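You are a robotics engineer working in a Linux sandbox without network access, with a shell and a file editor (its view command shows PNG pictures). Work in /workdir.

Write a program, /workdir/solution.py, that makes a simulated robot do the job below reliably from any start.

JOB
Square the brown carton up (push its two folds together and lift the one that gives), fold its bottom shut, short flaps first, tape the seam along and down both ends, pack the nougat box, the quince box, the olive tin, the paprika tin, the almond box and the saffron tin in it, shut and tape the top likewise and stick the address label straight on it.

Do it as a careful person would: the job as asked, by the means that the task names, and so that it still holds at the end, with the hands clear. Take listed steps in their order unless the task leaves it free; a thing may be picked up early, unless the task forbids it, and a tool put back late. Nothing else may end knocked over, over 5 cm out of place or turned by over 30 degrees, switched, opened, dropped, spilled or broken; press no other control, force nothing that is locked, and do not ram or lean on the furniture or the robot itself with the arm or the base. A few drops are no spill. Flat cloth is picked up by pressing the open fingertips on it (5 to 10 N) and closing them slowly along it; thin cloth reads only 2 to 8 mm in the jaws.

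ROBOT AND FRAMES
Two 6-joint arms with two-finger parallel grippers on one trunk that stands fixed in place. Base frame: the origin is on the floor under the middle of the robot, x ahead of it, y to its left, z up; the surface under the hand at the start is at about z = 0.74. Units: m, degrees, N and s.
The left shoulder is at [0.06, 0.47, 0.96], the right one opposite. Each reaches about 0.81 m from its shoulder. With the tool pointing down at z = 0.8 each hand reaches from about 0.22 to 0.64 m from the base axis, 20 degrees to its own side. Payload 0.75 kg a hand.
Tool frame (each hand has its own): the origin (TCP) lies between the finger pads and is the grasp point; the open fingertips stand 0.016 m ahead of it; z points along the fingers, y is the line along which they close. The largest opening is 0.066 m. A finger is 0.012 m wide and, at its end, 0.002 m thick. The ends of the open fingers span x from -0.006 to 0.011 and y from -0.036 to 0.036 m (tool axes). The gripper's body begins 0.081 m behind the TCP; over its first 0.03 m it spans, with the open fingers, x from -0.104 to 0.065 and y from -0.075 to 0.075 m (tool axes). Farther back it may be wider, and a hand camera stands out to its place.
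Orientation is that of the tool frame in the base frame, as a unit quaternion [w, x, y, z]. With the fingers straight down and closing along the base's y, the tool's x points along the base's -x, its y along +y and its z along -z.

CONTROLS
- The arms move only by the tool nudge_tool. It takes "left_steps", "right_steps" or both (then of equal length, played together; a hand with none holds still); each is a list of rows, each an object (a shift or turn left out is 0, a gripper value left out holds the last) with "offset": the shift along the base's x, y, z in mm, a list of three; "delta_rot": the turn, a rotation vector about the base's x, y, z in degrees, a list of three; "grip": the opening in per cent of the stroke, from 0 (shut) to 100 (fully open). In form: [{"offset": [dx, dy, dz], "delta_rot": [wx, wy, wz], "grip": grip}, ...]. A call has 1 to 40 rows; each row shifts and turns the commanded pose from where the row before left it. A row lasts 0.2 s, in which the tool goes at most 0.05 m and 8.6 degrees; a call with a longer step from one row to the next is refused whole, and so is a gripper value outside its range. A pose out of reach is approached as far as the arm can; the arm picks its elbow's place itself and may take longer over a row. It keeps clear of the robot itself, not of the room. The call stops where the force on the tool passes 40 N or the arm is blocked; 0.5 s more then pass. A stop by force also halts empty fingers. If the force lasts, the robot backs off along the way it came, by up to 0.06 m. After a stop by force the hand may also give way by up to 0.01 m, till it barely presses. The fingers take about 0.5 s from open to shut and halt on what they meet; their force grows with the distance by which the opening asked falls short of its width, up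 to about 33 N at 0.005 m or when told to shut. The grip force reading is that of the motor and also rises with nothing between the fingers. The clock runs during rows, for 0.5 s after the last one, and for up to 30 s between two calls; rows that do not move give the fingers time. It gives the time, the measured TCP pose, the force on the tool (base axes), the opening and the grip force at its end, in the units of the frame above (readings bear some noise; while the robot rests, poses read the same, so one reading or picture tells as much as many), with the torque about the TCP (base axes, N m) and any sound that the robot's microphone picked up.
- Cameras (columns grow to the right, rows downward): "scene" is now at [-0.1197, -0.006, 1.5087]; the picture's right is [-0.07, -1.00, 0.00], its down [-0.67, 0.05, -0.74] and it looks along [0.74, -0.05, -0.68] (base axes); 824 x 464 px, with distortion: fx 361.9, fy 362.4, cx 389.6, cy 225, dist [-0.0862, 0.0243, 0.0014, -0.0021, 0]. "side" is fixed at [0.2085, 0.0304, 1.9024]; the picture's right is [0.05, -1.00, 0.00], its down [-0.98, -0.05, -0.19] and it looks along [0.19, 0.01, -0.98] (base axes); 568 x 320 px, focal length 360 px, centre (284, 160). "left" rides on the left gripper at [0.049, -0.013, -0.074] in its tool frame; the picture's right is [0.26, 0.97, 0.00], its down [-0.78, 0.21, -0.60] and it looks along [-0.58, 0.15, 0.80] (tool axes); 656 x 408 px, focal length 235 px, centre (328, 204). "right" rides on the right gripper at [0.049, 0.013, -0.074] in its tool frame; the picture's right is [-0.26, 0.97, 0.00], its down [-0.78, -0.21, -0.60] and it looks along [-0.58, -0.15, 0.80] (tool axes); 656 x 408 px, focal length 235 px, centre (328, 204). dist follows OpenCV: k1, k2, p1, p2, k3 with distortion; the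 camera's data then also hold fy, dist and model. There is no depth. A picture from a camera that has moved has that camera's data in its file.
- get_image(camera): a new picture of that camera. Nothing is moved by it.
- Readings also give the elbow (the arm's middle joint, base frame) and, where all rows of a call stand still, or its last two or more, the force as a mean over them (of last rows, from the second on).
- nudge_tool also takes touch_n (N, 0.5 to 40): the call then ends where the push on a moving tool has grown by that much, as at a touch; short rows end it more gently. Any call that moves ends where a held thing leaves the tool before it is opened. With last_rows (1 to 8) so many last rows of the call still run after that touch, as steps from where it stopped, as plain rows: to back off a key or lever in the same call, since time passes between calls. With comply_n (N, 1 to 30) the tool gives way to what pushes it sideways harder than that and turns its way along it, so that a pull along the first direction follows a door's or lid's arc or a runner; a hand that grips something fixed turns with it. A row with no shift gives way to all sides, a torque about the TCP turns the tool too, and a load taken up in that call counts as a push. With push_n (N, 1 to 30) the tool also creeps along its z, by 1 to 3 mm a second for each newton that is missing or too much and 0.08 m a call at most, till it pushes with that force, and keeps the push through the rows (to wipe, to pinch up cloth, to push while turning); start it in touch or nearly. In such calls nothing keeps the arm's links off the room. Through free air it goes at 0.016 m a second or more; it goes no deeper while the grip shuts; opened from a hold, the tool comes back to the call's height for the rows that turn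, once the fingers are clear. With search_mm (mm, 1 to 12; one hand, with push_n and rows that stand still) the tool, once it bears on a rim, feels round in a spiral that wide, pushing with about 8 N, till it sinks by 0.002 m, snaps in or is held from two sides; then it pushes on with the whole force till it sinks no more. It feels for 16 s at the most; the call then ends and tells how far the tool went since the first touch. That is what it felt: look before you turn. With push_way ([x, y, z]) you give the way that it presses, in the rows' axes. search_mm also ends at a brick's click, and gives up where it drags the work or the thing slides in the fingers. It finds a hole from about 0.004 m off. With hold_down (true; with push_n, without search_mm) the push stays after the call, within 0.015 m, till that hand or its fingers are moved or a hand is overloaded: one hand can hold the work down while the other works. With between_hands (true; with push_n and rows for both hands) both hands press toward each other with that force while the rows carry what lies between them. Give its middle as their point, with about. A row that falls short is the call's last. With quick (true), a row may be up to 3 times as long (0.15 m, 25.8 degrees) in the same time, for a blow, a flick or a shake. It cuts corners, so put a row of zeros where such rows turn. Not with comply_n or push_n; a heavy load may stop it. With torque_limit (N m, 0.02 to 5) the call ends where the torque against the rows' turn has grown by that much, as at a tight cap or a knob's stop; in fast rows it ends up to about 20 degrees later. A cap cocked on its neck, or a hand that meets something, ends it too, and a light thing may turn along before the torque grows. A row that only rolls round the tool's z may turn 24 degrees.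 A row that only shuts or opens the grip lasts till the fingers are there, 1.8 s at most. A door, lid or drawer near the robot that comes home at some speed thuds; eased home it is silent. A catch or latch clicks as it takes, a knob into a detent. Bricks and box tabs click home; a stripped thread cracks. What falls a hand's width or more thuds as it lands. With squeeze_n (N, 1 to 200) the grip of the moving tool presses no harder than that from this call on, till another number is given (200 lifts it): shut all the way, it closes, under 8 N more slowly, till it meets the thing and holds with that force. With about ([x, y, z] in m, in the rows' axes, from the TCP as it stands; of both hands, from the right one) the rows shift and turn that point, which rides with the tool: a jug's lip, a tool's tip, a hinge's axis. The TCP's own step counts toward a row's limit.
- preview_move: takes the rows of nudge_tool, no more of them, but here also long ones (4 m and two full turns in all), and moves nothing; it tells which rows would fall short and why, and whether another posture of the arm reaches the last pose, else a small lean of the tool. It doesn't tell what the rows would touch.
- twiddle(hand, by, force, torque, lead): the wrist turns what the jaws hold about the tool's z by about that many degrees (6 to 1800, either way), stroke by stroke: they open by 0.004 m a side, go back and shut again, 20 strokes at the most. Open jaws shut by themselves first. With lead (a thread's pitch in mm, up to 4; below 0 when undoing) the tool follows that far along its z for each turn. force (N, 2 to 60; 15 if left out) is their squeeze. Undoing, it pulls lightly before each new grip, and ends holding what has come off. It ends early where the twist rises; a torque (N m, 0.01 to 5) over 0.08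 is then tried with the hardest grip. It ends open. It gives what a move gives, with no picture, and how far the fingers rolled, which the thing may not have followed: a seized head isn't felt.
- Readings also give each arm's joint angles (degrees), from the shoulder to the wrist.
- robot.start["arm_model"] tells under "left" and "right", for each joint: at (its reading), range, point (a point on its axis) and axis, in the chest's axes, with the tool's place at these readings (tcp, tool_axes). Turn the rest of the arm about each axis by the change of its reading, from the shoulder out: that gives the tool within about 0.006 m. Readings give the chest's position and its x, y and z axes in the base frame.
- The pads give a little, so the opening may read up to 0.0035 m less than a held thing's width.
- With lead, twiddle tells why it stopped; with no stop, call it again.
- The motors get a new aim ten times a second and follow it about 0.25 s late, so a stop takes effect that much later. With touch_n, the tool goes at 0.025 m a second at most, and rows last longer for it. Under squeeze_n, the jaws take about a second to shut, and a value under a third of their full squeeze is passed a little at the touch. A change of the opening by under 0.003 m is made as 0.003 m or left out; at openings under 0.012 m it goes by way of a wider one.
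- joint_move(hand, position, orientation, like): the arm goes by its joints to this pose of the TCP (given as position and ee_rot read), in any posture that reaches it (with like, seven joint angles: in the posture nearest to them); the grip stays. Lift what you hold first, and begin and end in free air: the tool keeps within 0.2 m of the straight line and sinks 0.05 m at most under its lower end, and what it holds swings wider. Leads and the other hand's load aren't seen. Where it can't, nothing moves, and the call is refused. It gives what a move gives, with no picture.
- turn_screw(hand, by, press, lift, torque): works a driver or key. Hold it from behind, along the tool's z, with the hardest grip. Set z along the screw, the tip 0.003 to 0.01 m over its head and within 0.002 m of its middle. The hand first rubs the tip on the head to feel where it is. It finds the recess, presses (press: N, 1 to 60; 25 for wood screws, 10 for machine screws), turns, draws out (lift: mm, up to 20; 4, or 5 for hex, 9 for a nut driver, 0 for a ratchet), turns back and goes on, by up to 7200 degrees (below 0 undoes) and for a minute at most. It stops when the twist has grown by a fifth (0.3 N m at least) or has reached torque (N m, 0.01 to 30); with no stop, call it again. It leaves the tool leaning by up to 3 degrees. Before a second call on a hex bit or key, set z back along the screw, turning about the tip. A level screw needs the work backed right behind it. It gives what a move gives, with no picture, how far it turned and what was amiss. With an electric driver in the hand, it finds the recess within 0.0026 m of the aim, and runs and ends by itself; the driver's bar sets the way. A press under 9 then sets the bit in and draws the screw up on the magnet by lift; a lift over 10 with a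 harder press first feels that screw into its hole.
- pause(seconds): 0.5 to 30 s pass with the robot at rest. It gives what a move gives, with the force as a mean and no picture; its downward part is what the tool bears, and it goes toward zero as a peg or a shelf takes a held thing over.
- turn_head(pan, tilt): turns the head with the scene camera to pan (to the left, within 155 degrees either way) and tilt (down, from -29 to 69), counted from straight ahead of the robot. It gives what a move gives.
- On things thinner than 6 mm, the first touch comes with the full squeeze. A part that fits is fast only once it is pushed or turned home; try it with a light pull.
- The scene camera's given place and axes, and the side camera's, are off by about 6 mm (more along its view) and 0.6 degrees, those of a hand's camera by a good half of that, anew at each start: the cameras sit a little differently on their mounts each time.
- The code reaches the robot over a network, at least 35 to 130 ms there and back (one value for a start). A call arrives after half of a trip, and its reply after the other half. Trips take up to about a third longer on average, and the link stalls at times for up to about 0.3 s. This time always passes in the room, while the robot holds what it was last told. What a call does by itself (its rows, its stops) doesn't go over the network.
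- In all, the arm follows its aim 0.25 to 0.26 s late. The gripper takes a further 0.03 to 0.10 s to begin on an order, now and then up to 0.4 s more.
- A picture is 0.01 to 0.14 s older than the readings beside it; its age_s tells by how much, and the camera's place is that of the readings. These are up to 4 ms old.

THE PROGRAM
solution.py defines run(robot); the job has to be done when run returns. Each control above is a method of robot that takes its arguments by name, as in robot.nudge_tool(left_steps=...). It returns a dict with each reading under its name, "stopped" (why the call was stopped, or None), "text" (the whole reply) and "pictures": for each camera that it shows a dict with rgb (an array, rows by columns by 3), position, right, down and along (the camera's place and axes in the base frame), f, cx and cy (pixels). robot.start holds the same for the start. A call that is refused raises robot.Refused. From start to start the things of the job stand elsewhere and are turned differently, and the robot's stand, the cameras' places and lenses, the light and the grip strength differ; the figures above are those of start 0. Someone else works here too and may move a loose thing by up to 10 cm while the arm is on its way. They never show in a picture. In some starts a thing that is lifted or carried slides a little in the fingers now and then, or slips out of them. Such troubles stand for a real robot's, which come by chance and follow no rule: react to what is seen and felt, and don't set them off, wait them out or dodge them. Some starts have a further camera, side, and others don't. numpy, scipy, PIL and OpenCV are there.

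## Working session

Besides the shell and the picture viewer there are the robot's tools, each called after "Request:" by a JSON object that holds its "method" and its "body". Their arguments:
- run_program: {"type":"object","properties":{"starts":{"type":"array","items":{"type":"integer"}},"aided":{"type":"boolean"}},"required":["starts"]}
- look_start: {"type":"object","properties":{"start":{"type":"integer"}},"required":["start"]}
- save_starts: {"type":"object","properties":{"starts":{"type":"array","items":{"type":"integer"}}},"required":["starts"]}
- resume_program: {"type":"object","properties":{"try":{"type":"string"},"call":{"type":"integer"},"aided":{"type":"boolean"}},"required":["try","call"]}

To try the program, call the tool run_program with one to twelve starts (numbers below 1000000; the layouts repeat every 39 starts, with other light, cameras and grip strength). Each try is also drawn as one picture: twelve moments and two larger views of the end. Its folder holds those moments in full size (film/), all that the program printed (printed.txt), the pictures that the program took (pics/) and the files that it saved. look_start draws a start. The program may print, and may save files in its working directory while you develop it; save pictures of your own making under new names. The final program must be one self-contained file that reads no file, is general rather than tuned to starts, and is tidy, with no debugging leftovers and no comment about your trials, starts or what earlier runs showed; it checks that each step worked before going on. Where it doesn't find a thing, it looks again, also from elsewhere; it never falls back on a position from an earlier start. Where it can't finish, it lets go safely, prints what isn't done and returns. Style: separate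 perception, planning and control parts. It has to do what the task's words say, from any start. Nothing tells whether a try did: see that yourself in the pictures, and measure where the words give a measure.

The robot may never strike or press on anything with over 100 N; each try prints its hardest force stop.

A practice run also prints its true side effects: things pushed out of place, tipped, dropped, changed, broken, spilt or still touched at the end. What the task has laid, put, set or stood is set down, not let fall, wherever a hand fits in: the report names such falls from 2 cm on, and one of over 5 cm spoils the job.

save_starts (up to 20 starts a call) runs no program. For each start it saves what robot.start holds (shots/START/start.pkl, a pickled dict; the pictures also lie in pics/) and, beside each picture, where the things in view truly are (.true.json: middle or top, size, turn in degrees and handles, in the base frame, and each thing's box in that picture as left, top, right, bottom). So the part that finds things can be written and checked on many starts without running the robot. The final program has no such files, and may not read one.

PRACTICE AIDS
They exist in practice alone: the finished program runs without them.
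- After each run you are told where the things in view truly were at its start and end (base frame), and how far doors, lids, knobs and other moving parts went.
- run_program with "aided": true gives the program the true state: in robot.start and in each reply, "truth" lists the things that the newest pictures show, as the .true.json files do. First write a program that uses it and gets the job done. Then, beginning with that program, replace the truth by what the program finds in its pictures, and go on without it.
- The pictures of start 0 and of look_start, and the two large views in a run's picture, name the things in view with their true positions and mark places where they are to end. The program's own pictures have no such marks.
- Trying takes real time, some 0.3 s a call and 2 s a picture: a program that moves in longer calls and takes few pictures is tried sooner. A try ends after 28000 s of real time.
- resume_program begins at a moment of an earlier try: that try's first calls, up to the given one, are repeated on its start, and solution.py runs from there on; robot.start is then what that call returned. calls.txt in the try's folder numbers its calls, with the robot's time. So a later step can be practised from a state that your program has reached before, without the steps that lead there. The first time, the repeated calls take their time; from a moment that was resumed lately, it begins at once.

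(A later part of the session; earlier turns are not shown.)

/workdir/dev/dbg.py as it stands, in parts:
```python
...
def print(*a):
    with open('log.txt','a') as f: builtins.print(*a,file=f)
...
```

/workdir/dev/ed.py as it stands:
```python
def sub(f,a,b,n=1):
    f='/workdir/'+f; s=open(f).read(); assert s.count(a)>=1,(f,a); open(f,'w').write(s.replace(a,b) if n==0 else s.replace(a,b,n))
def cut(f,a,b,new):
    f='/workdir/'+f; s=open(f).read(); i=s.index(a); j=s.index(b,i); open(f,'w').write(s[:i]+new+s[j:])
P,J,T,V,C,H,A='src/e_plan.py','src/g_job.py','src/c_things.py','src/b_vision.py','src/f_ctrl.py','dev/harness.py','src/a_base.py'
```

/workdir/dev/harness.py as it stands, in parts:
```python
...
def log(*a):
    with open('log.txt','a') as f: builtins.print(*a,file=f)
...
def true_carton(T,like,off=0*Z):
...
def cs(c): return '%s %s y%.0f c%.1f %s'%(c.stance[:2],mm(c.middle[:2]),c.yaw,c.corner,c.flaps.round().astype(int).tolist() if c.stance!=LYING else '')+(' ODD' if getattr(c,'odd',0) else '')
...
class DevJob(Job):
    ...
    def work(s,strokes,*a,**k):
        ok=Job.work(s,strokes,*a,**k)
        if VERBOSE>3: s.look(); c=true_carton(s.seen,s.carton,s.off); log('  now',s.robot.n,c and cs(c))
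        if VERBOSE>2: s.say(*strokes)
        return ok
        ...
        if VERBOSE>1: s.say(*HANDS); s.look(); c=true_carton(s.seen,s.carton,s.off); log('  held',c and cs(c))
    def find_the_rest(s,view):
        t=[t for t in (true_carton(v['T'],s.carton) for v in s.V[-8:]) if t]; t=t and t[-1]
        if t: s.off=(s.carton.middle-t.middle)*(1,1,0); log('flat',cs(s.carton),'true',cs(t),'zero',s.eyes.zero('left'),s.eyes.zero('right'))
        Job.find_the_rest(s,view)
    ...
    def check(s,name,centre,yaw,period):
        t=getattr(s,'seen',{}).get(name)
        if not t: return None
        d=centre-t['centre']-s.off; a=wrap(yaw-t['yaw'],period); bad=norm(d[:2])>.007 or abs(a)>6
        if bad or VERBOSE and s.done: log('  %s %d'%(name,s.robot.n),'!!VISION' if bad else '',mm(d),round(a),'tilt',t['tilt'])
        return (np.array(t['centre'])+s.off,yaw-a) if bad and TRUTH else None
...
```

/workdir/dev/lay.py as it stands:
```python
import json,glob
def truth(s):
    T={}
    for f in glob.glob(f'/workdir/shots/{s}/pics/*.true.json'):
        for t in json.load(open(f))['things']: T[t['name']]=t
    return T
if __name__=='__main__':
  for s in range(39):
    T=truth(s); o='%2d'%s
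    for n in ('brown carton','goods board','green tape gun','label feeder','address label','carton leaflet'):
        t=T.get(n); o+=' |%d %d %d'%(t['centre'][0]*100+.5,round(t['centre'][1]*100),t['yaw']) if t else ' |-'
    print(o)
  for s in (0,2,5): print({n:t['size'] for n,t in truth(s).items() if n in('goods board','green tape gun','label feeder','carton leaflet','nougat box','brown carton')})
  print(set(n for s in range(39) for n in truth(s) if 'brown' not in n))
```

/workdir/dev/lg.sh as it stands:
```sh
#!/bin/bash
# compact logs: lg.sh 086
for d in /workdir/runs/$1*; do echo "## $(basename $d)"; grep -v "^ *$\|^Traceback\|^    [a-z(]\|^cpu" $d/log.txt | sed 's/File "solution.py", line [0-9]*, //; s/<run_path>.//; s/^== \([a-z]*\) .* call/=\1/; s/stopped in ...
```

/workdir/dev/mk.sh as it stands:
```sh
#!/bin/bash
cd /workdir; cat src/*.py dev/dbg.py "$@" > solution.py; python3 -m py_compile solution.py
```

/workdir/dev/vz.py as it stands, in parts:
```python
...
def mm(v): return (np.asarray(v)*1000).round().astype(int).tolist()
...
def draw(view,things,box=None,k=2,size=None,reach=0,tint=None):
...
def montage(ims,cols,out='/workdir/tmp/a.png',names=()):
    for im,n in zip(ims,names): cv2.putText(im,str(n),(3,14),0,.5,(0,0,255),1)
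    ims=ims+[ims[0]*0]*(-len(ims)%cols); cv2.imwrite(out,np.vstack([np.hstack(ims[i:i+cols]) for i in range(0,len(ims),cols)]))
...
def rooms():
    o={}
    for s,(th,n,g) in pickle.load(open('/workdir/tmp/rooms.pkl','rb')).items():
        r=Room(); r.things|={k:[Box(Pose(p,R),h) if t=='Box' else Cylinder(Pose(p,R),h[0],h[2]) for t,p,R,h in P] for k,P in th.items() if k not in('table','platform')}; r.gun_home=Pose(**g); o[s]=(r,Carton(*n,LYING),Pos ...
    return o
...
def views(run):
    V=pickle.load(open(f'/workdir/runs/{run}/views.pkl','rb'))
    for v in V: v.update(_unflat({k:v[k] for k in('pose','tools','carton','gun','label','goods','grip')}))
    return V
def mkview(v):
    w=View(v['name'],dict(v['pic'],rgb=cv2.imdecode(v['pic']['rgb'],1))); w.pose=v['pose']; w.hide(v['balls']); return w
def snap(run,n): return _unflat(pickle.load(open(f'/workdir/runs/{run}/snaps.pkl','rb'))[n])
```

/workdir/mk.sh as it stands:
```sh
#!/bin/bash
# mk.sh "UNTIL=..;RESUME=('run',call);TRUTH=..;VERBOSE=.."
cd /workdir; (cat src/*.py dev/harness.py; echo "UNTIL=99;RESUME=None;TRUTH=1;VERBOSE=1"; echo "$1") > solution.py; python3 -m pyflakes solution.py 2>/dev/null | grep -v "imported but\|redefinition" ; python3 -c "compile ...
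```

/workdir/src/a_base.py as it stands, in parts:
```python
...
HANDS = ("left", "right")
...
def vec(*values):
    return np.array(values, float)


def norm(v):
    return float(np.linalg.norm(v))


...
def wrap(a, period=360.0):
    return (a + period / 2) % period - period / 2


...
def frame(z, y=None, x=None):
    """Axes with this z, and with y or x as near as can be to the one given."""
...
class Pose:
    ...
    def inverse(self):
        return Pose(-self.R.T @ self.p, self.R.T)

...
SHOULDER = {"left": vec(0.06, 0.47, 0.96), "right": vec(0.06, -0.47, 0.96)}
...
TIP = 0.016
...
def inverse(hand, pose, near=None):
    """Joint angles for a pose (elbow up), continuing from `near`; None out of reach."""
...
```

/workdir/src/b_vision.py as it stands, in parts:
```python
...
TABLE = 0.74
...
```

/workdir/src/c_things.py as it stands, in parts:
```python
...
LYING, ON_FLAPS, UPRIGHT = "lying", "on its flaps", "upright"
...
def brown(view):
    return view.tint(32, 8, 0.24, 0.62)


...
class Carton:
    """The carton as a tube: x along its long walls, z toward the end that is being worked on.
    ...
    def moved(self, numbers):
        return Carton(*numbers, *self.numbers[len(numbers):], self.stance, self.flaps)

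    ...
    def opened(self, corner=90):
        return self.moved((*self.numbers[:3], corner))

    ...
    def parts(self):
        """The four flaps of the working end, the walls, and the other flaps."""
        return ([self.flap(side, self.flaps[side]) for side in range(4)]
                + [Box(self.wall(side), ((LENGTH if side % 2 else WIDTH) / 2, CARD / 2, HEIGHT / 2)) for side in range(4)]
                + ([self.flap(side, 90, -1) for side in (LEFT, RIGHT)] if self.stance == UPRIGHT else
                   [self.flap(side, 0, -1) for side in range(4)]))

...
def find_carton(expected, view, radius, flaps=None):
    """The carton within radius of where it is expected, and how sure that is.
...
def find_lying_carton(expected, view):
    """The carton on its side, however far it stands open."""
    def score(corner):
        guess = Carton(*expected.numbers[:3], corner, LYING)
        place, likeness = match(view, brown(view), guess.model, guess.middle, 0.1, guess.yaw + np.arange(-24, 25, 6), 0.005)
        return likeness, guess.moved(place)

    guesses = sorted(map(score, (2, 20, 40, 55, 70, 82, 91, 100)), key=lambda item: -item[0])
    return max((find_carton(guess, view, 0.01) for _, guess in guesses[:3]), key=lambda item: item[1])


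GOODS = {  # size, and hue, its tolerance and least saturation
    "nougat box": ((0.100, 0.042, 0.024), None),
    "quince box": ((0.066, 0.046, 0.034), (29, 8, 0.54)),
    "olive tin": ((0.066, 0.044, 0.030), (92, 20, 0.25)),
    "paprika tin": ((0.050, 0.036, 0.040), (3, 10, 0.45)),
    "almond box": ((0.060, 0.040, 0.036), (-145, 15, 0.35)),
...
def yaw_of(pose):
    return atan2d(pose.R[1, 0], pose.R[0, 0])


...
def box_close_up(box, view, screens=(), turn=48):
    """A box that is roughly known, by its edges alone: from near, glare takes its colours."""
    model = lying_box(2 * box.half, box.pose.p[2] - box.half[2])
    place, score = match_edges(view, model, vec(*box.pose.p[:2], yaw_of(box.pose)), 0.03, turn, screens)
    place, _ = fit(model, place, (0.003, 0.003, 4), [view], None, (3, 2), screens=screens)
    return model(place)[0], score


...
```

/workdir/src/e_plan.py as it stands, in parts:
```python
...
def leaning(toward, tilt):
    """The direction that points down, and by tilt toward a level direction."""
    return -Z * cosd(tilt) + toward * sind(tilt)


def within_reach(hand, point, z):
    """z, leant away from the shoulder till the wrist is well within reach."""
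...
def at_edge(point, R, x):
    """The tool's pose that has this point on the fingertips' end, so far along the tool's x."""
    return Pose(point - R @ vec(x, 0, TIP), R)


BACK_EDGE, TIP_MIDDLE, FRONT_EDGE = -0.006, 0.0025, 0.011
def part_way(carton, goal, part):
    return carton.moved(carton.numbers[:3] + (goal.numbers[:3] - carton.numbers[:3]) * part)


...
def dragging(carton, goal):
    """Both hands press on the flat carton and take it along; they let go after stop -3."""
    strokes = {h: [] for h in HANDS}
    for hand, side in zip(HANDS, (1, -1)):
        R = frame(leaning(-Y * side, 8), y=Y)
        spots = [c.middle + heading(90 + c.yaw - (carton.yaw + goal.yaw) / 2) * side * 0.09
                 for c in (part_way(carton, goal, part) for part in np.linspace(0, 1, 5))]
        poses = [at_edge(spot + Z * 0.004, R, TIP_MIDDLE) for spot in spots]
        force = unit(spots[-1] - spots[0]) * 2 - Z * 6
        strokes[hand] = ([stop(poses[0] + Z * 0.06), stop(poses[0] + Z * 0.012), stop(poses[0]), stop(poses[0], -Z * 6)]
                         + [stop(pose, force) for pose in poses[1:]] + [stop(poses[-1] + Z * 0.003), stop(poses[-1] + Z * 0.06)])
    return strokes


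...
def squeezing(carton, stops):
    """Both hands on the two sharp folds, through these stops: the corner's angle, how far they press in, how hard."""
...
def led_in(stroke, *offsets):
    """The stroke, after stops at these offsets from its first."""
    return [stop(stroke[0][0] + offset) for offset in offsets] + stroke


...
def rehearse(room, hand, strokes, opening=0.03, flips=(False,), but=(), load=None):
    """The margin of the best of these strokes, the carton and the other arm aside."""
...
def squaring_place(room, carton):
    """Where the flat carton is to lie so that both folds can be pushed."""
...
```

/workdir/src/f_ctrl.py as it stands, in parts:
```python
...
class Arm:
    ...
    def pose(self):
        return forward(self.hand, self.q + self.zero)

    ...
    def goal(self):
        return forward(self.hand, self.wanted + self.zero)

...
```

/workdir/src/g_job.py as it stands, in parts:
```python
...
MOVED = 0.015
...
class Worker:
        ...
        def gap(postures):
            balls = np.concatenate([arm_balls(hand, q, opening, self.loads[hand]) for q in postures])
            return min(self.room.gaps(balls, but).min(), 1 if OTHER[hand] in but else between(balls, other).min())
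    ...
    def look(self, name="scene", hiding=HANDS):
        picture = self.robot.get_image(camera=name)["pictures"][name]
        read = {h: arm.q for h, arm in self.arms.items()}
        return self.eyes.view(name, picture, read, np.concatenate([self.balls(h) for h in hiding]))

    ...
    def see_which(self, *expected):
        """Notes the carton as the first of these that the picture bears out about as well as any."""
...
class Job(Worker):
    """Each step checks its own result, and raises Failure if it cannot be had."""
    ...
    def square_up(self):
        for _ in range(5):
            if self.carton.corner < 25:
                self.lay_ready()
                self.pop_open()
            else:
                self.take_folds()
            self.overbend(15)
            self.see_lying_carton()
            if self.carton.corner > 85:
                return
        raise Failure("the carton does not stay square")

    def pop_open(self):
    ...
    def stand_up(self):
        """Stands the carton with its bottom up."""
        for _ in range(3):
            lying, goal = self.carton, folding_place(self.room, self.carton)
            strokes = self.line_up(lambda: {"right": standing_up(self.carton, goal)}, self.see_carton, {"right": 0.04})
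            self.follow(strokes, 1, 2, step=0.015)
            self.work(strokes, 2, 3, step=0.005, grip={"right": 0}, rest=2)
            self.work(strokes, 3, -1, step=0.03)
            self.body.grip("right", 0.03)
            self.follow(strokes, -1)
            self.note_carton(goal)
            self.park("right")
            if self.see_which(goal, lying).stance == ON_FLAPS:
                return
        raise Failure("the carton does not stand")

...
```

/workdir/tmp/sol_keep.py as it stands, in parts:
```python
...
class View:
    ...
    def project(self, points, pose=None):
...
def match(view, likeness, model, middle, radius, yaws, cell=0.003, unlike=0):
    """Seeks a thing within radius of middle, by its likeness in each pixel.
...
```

```bash
cd /workdir && export PYTHONPATH=dev:tmp:$PYTHONPATH OMP_NUM_THREADS=1 && cat > tmp/j3.py <<'E'
from vz import *
v=[v for v in views('101_start109') if v['n']==74][0]; w=mkview(v); e=v['carton']; t=true_carton(v['T'],e,v['off'])
c,b=find_lying_carton(e,w); print(cs(e),cs(c),b,cs(t))
for corner in (70,82,91,100):
    guess = Carton(*e.numbers[:3], corner, LYING)
    place, like = match(w, brown(w), guess.model, guess.middle, 0.1, guess.yaw + np.arange(-24, 25, 6), 0.005); f,bb=find_carton(guess.moved(place),w,.01); print(corner,round(like,3),cs(guess.moved(place)),'->',cs(f),round(bb,2))
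p=w.project(c.middle); montage([draw(w,[x.parts()],np.r_[p-(100,90),p+(100,90)],size=(500,450)) for x in (c,t)],2)
S=snap('101_start113',67); room=S['room']; c=S['carton']; c=c.moved((*c.numbers[:2], wrap(c.yaw + 90) - 90)); g=squaring_place(room,c); print(cs(c),cs(g))
st=dragging(c,part_way(c,g,50/max(abs(g.yaw-c.yaw),50)))
for h in HANDS: print(h,rehearse(room,h,[st[h]],0,but=('table',)),[mm(p.p) for p,_ in st[h][::3]],[inverse(h,p) is not None for p,_ in st[h]])
R=rooms()
for s,(room,c,gun) in sorted(R.items()):
    c=c.moved((*c.numbers[:2], wrap(c.yaw + 90) - 90)); g=squaring_place(room,c)
    if c.gap(g)>=MOVED:
        st=dragging(c,part_way(c,g,50/max(abs(g.yaw-c.yaw),50))); print(s,cs(c)[:22],'->',cs(g)[:22],[round(rehearse(room,h,[st[h]],0,but=('table',))) for h in HANDS])
E
python3 tmp/j3.py
```

```text
ly [386, -1] y-100 c90.0  ly [382, -7] y-100 c83.7  0.8583333333333333 ly [382, -15] y-100 c90.8 
70 0.818 ly [386, 4] y-100 c70.0  -> ly [387, 4] y-100 c73.9  0.77
82 0.886 ly [381, -6] y-100 c82.0  -> ly [382, -7] y-100 c83.7  0.86
91 0.878 ly [376, -21] y-100 c91.0  -> ly [380, -18] y-100 c91.9  0.8
100 0.825 ly [381, -16] y-100 c100.0  -> ly [379, -19] y-100 c94.4  0.81
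ly [379, 147] y-77 c2.3  ly [380, 100] y-100 c2.3 
left 23.195786352089733 [[363, 237, 827], [363, 237, 767], [391, 203, 767], [401, 190, 827]] [True, True, True, True, True, True, True, True, True, True]
right -99.0 [[399, 57, 827], [399, 57, 767], [373, 20, 767], [364, 10, 827]] [False, True, True, True, True, True, True, True, True, True]
0 ly [431, 13] y-74 c2.0 -> ly [420, 40] y-80 c2.0 [26, 21]
1 ly [441, -14] y-118 c2 -> ly [420, -20] y-100 c2 [18, 26]
2 ly [414, -62] y-89 c2. -> ly [460, 0] y-100 c2.0 [18, 21]
3 ly [312, -78] y-119 c2 -> ly [440, 0] y-100 c2.0 [24, 20]
4 ly [469, -107] y-86 c2 -> ly [380, -100] y-100 c [-99, 27]
5 ly [408, -61] y-105 c2 -> ly [400, -40] y-110 c2 [19, 32]
6 ly [410, -78] y-123 c2 -> ly [400, -60] y-100 c2 [12, 31]
7 ly [471, -30] y-87 c2. -> ly [420, -20] y-90 c2. [14, 21]
8 ly [435, 28] y-9 c2.0  -> ly [360, 0] y-90 c2.0  [25, 12]
10 ly [469, -63] y-94 c2. -> ly [360, -60] y-90 c2. [6, 26]
11 ly [460, 5] y-80 c2.0  -> ly [380, 0] y-90 c2.0  [22, 18]
12 ly [419, -23] y-123 c2 -> ly [400, -20] y-100 c2 [20, 27]
13 ly [441, -77] y-76 c2. -> ly [420, -40] y-80 c2. [11, 30]
14 ly [441, 2] y-98 c2.0  -> ly [400, 0] y-90 c2.0  [22, 23]
15 ly [413, 108] y-70 c2. -> ly [380, 120] y-100 c2 [29, -3]
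16 ly [439, 66] y-104 c2. -> ly [400, 80] y-80 c2.0 [27, 13]
17 ly [397, -4] y-91 c2.0 -> ly [380, 40] y-100 c2. [28, 25]
18 ly [442, -92] y-111 c2 -> ly [420, -40] y-100 c2 [3, 28]
19 ly [460, 8] y-95 c2.0  -> ly [420, 20] y-90 c2.0 [20, 19]
20 ly [413, 101] y-256 c2 -> ly [420, 40] y-100 c2. [29, 3]
21 ly [440, -43] y-81 c2. -> ly [400, -20] y-90 c2. [18, 26]
22 ly [436, 3] y-108 c2.0 -> ly [400, 20] y-100 c2. [23, 24]
23 ly [361, -2] y-116 c2. -> ly [380, 20] y-100 c2. [30, 26]
25 ly [457, 10] y-72 c2.0 -> ly [380, 0] y-100 c2.0 [24, 15]
26 ly [383, -64] y-117 c2 -> ly [400, -60] y-100 c2 [19, 29]
27 ly [423, 4] y-115 c2.0 -> ly [400, 0] y-100 c2.0 [24, 26]
28 ly [442, -64] y-96 c2. -> ly [380, -40] y-100 c2 [13, 29]
29 ly [392, 91] y-120 c2. -> ly [400, 40] y-100 c2. [32, 17]
30 ly [423, -21] y-87 c2. -> ly [420, 0] y-90 c2.0  [22, 25]
31 ly [343, -21] y-96 c2. -> ly [380, -20] y-100 c2 [27, 30]
32 ly [457, -1] y-112 c2. -> ly [380, 0] y-100 c2.0 [19, 22]
33 ly [414, -36] y-65 c2. -> ly [440, -20] y-90 c2. [17, 27]
34 ly [462, 15] y-61 c2.0 -> ly [420, 40] y-80 c2.0 [23, 15]
35 ly [377, 136] y-76 c2. -> ly [380, 120] y-100 c2 [23, 1]
36 ly [432, -108] y-87 c2 -> ly [360, -100] y-100 c [6, 25]
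38 ly [368, 115] y-64 c2. -> ly [380, 40] y-80 c2.0 [24, 12]
```

View /workdir/tmp/a.png

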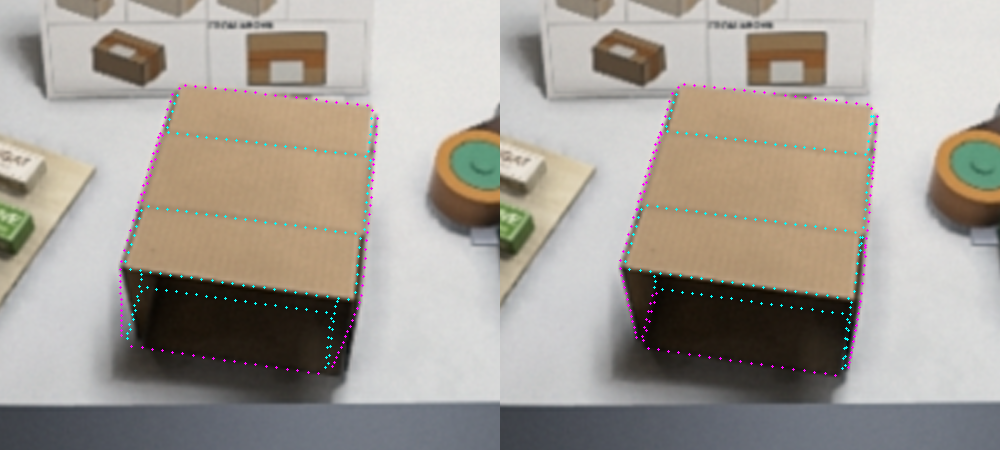

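```bash
cd /workdir && export PYTHONPATH=dev:tmp:$PYTHONPATH OMP_NUM_THREADS=1 && python3 - <<'E'
from ed import *
sub(T,'''    return max((find_carton(guess, view, 0.01) for _, guess in guesses[:3]), key=lambda item: item[1])''',
'''    return max((find_carton(guess, view, 0.01) for _, guess in guesses[:3]),
               key=lambda item: item[1] - min(0.015 * abs(item[0].corner - expected.corner), 0.1))''')
sub(J,'if self.carton.corner > 85:','if self.carton.corner > 80:')
sub(J,'if self.see_which(goal, lying).stance','if self.see_which(goal.opened(), goal, lying).stance')
sub(P,'''        R = frame(leaning(-Y * side, 8), y=Y)
        spots''','''        spots''')
sub(P,'''        poses = [at_edge(spot + Z * 0.004, R, TIP_MIDDLE) for spot in spots]''','''        farthest = max(spots, key=lambda spot: norm(spot - SHOULDER[hand])) + Z * 0.04
        R = frame(within_reach(hand, farthest, leaning(-Y * side, 8)), y=Y)
        poses = [at_edge(spot + Z * 0.004, R, TIP_MIDDLE) for spot in spots]''')
E
cat >> tmp/j3.py <<'E'
v=[v for v in views('101_start109') if v['n']==74][0]
for s,(room,c,gun) in sorted(R.items()):
    c=c.moved((*c.numbers[:2], wrap(c.yaw + 90) - 90)); g=squaring_place(room,c); o=[]
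    for a in (30,55,75,84):
        k=g.opened(a); st=squeezing(k, [(a, lead, 0) for lead in (-0.025, 0.002)]); o.append([round(rehearse(room,h,[led_in(st[h],Z*.05)],.066,but=('table',))) for h in HANDS])
    if np.min(o)<0: print('take_folds',s,cs(g)[:20],o)
E
python3 tmp/j3.py | grep -v "^[0-9]* 0\." | awk 'NR<5 || /\[-|, -?[0-9]\]|\[[0-9],|take/' | cut -c1-150
```

```text
ly [386, -1] y-100 c90.0  ly [380, -18] y-100 c91.9  0.8041958041958042 ly [382, -15] y-100 c90.8 
ly [379, 147] y-77 c2.3  ly [380, 100] y-100 c2.3 
left 23.195786352089733 [[363, 237, 827], [363, 237, 767], [391, 203, 767], [401, 190, 827]] [True, True, True, True, True, True, True, True, True, Tr
right 9.56855452907277 [[398, 55, 826], [398, 55, 766], [372, 18, 766], [363, 8, 826]] [True, True, True, True, True, True, True, True, True, True]
2 ly [414, -62] y-89 c2. -> ly [460, 0] y-100 c2.0 [18, 21]
3 ly [312, -78] y-119 c2 -> ly [440, 0] y-100 c2.0 [24, 20]
4 ly [469, -107] y-86 c2 -> ly [380, -100] y-100 c [9, 27]
8 ly [435, 28] y-9 c2.0  -> ly [360, 0] y-90 c2.0  [25, 12]
11 ly [460, 5] y-80 c2.0  -> ly [380, 0] y-90 c2.0  [22, 18]
14 ly [441, 2] y-98 c2.0  -> ly [400, 0] y-90 c2.0  [22, 23]
17 ly [397, -4] y-91 c2.0 -> ly [380, 40] y-100 c2. [28, 25]
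19 ly [460, 8] y-95 c2.0  -> ly [420, 20] y-90 c2.0 [20, 19]
22 ly [436, 3] y-108 c2.0 -> ly [400, 20] y-100 c2. [23, 24]
23 ly [361, -2] y-116 c2. -> ly [380, 20] y-100 c2. [30, 26]
25 ly [457, 10] y-72 c2.0 -> ly [380, 0] y-100 c2.0 [24, 15]
27 ly [423, 4] y-115 c2.0 -> ly [400, 0] y-100 c2.0 [24, 26]
30 ly [423, -21] y-87 c2. -> ly [420, 0] y-90 c2.0  [22, 25]
32 ly [457, -1] y-112 c2. -> ly [380, 0] y-100 c2.0 [19, 22]
take_folds 1 ly [420, -20] y-100  [[24, 25], [0, 26], [-1, 25], [1, 25]]
take_folds 3 ly [440, 0] y-100 c2 [[7, 28], [3, 27], [-17, 26], [-12, 26]]
take_folds 4 ly [380, -100] y-100 [[3, 22], [9, 27], [-7, 28], [-3, 29]]
take_folds 6 ly [400, -60] y-100  [[16, 23], [-1, 26], [-11, 26], [-5, 27]]
take_folds 7 ly [420, -20] y-90 c [[21, 33], [19, 36], [8, 36], [-3, 36]]
take_folds 8 ly [360, 0] y-90 c2. [[9, 27], [-1, 29], [-24, 29], [-23, 29]]
take_folds 11 ly [380, 0] y-90 c2. [[7, 29], [-3, 31], [-28, 31], [-27, 31]]
take_folds 12 ly [400, -20] y-100  [[30, 23], [22, 24], [8, 24], [-3, 23]]
take_folds 13 ly [420, -40] y-80 c [[17, 40], [13, 43], [8, 44], [-3, 43]]
take_folds 16 ly [400, 80] y-80 c2 [[7, 33], [4, 36], [-8, 37], [-10, 36]]
take_folds 18 ly [420, -40] y-100  [[7, 25], [14, 27], [-1, 27], [-3, 27]]
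take_folds 21 ly [400, -20] y-90 c [[19, 31], [21, 34], [8, 34], [-3, 34]]
take_folds 23 ly [380, 20] y-100 c [[9, 22], [7, 21], [-10, 19], [-3, 19]]
take_folds 25 ly [380, 0] y-100 c2 [[6, 22], [9, 21], [-16, 20], [-17, 20]]
take_folds 26 ly [400, -60] y-100  [[5, 23], [9, 26], [-16, 26], [-27, 27]]
take_folds 28 ly [380, -40] y-100  [[13, 21], [3, 23], [-8, 23], [-3, 23]]
take_folds 31 ly [380, -20] y-100  [[20, 21], [3, 22], [-21, 22], [-13, 22]]
take_folds 33 ly [440, -20] y-90 c [[9, 35], [3, 38], [-22, 38], [-23, 38]]
take_folds 35 ly [380, 120] y-100  [[9, 26], [9, 23], [-16, 18], [-23, 16]]
take_folds 36 ly [360, -100] y-100 [[1, 20], [9, 25], [8, 27], [-3, 27]]
```

```bash
cd /workdir && export PYTHONPATH=dev:tmp:$PYTHONPATH OMP_NUM_THREADS=1 && sed -i 's/for lead in (-0.025, 0.002)/for lead in (-0.017, 0.002)/' src/g_job.py; for s in 102 110; do dev/lg.sh 101_start$s 190 | grep -v "tin 4[0-9] \|box 4[0-9] \|label 4[0-9] "; done; cat tmp/k2.py; cat tmp/u3.py
```

```text
## 101_start102
=finding 0 t0 
flat ly [444, -47] y-105 c2.0  true ly [441, -50] y-105 c2.0  zero [-1.  -0.3  0.2  1.4  0.7 -0.1] [ 0.7 -0.2  0.1 -0.3 -1.7 -0.6]
=squaring 46 t107 
  lying 75 ly [418, -89] y-102 c92.0  d [0, -1] 0.4 0.5
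=standing 75 t175 =folding 84 t197 
  line_up 102 on [393, 0] y89 c89.2 [86, 0, 86, 0] !!VISION on [386, 0] y92 c88.0 [84, 1, 84, 0]
=taping 125 t292 
  taped True lid 0.17 near 0.36 far 0.19
=turning 187 t390 =packing 218 t472 
  nougat box 242 !!VISION [20, -24, 0] -65 tilt 0
  in take_goods
  in follow
                                        {h: [push for _, push in s] for h, s in stops.items()}, **options))
  in move
  in joints_along
Failure: the left arm does not reach [0.5 0.3 0.8]

## 101_start110
=finding 0 t0 
flat ly [450, -1] y-112 c1.9  true ly [453, -2] y-112 c2.0  zero [ 1.5  0.3 -0.3 -4.1  0.9 -0.7] [ 0.2 -0.2  0.1  0.2  0.4 -0.7]
=squaring 48 t97 
  lying 76 ? ly [386, 14] y-83 c2.0 
=standing 98 t222 =folding 107 t243 =taping 166 t368 
  taped True lid 0.25 near 0.09 far 0.18
=turning 234 t471 =packing 265 t550 
  !323 t648 send  5 (left hand): the held thing left the tool; the commanded p  [-0.7, -0.2, -1.6] [0.5, -0.5, 0.4]
  !324 t649 send  1 (left hand): the held thing left the tool; the commanded p  [-2.4, 0.4, 0.3] [0.3, 0.8, 0.4]
  olive tin 327 !!VISION [5, 8, 0] -2 tilt 0
  in take_goods
  in follow
                                        {h: [push for _, push in s] for h, s in stops.items()}, **options))
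  in move
  in joints_along
Failure: the left arm does not reach [0.5 0.4 0.8]

from vz import *
for v in views(sys.argv[1]):
    if v['n']>int(sys.argv[2]):
        print(v['n'],v['name'],v['by'][1:3],[(n[:3],mm(t['centre']),t['yaw'],t['tilt']) for n,t in v['T'].items() if n in sys.argv[3].split(',')])
from vz import *
import sys
ims=[];N=[]
for v in views(sys.argv[1]):
    if not eval(sys.argv[2],{'n':v['n'],'by':v['by'],'name':v['name']}): continue
    w=mkview(v); w.clear[:]=1; c=v['carton']; p=w.project(c.top); r=110 if v['name']=='scene' else 200
    g=v['T'].get('green tape gun'); g=g and true_gun(g,v['off'])
    print(v['n'],v['name'],v['by'][0],g and g.p[2]>.79 and gs(g,c)+' | est '+gs(v['tools']['right']@v['grip'].inverse(),c))
    ims.append(draw(w,[],np.r_[p-(r,r),p+(r,r*.9)] if v['name']=='scene' else (100,0,556,408),size=(330,315))); N.append(v['n'])
montage(ims,min(4,len(ims)),names=N)
```

```bash
cd /workdir && export PYTHONPATH=dev:tmp:$PYTHONPATH OMP_NUM_THREADS=1 && python3 tmp/k2.py 101_start102 225 "nougat box" | cut -c1-150; python3 tmp/k2.py 101_start110 315 "olive tin" | cut -c1-150; cat > tmp/j4.py <<'E'
from vz import *
ims=[];N=[]
for a in sys.argv[1:]:
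    r,n,name=a.split(':'); V=views(r); i=[k for k,v in enumerate(V) if v['n']==int(n)][0]; v=V[i]; w=mkview(v); name=[g for g in GOODS if g.startswith(name)][0]
    e=v['goods'][name]; t=v['T'].get(name); after=V[i+1]['goods'][name] if i+1<len(V) else e
    b,sc=box_close_up(e,w,[x for k,x in v['goods'].items() if k!=name]); print(a,v['name'],v['by'][:3],'exp',mm(e.pose.p),round(yaw_of(e.pose)),'close',mm(b.pose.p),round(yaw_of(b.pose)),round(sc,2),'true',t and (mm(t['centre']+v['off']),t['yaw'],t['tilt']))
    p=w.project(e.pose.p); r=170 if v['name']!='scene' else 50; ims.append(draw(w,[[b]],np.r_[p-(r,r*.8),p+(r,r*.8)],size=(450,360))); N.append(a)
montage(ims,min(3,len(ims)),names=N)
E
python3 tmp/j4.py 101_start102:242:nougat 101_start110:327:olive
```

```text
233 scene ['see_carton', 'splay'] [('nou', [472, 354, 762], 107.0, 0)]
234 scene ['run', '<module>'] [('nou', [472, 354, 762], 107.0, 0)]
236 left ['<lambda>', 'line_up'] [('nou', [472, 354, 762], 107.0, 0)]
242 scene ['pack', 'pack_all'] [('nou', [503, 326, 762], 110.0, 0)]
244 left ['find_dropped', 'pack'] [('nou', [503, 326, 762], 110.0, 0)]
246 left ['find_dropped', 'pack'] [('nou', [503, 326, 762], 110.0, 0)]
248 left ['<lambda>', 'line_up'] [('nou', [503, 326, 762], 110.0, 0)]
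316 left ['<lambda>', 'line_up'] [('oli', [521, 440, 765], 61.0, 0)]
327 scene ['pack', 'pack_all'] [('oli', [514, 426, 765], 62.0, 0)]
329 left ['find_dropped', 'pack'] [('oli', [514, 426, 765], 62.0, 0)]
331 left ['find_dropped', 'pack'] [('oli', [514, 426, 765], 62.0, 0)]
333 left ['<lambda>', 'line_up'] [('oli', [514, 426, 765], 62.0, 0)]
101_start102:242:nougat scene ['find_dropped', 'pack', 'pack_all'] exp [471, 357, 762] 108 close [502, 328, 762] 109 0.82 true ([505, 329, 762], 110.0, 0)
101_start110:327:olive scene ['find_dropped', 'pack', 'pack_all'] exp [517, 442, 765] 61 close [509, 427, 765] 62 0.74 true ([511, 427, 765], 62.0, 0)
```

View /workdir/tmp/a.png

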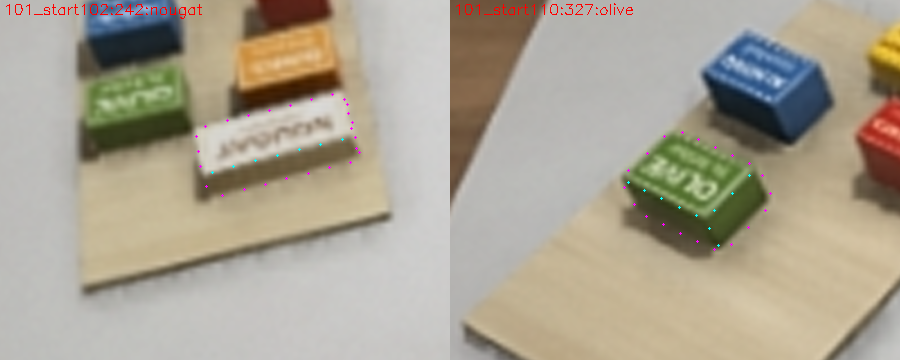

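```bash
cd /workdir && export PYTHONPATH=dev:tmp:$PYTHONPATH && python3 - <<'E'
from ed import *
sub(H,'''    def find_the_rest(s,view):''','''    def pop_open(s):
        s.P=[]; Job.pop_open(s); P=s.P; s.P=None; s.look(); c=true_carton(s.seen,s.carton,s.off)
        if not c or c.corner<20: log('  POP',cs(s.carton),'->',c and cs(c),*P)
    def find_the_rest(s,view):''')
sub(H,'''        if VERBOSE>3: s.look()''','''        if getattr(s,'P',None) is not None: s.P.append(' '.join('%d/%d'%tuple(mm([(t-s.carton.middle)@s.carton.u,t[2]-TABLE])) for t in (s.arms[h].pose@vec(BACK_EDGE,0,TIP) for h in HANDS))+';')
        if VERBOSE>3: s.look()''')
sub(H,"        if bad or VERBOSE and s.done: log(","        if s.done and (bad or VERBOSE) or norm(d[:2])>.02: log(")
E
./mk.sh "UNTIL=10;RESUME=None;TRUTH=0;VERBOSE=0"
```

```text
(no output)
```

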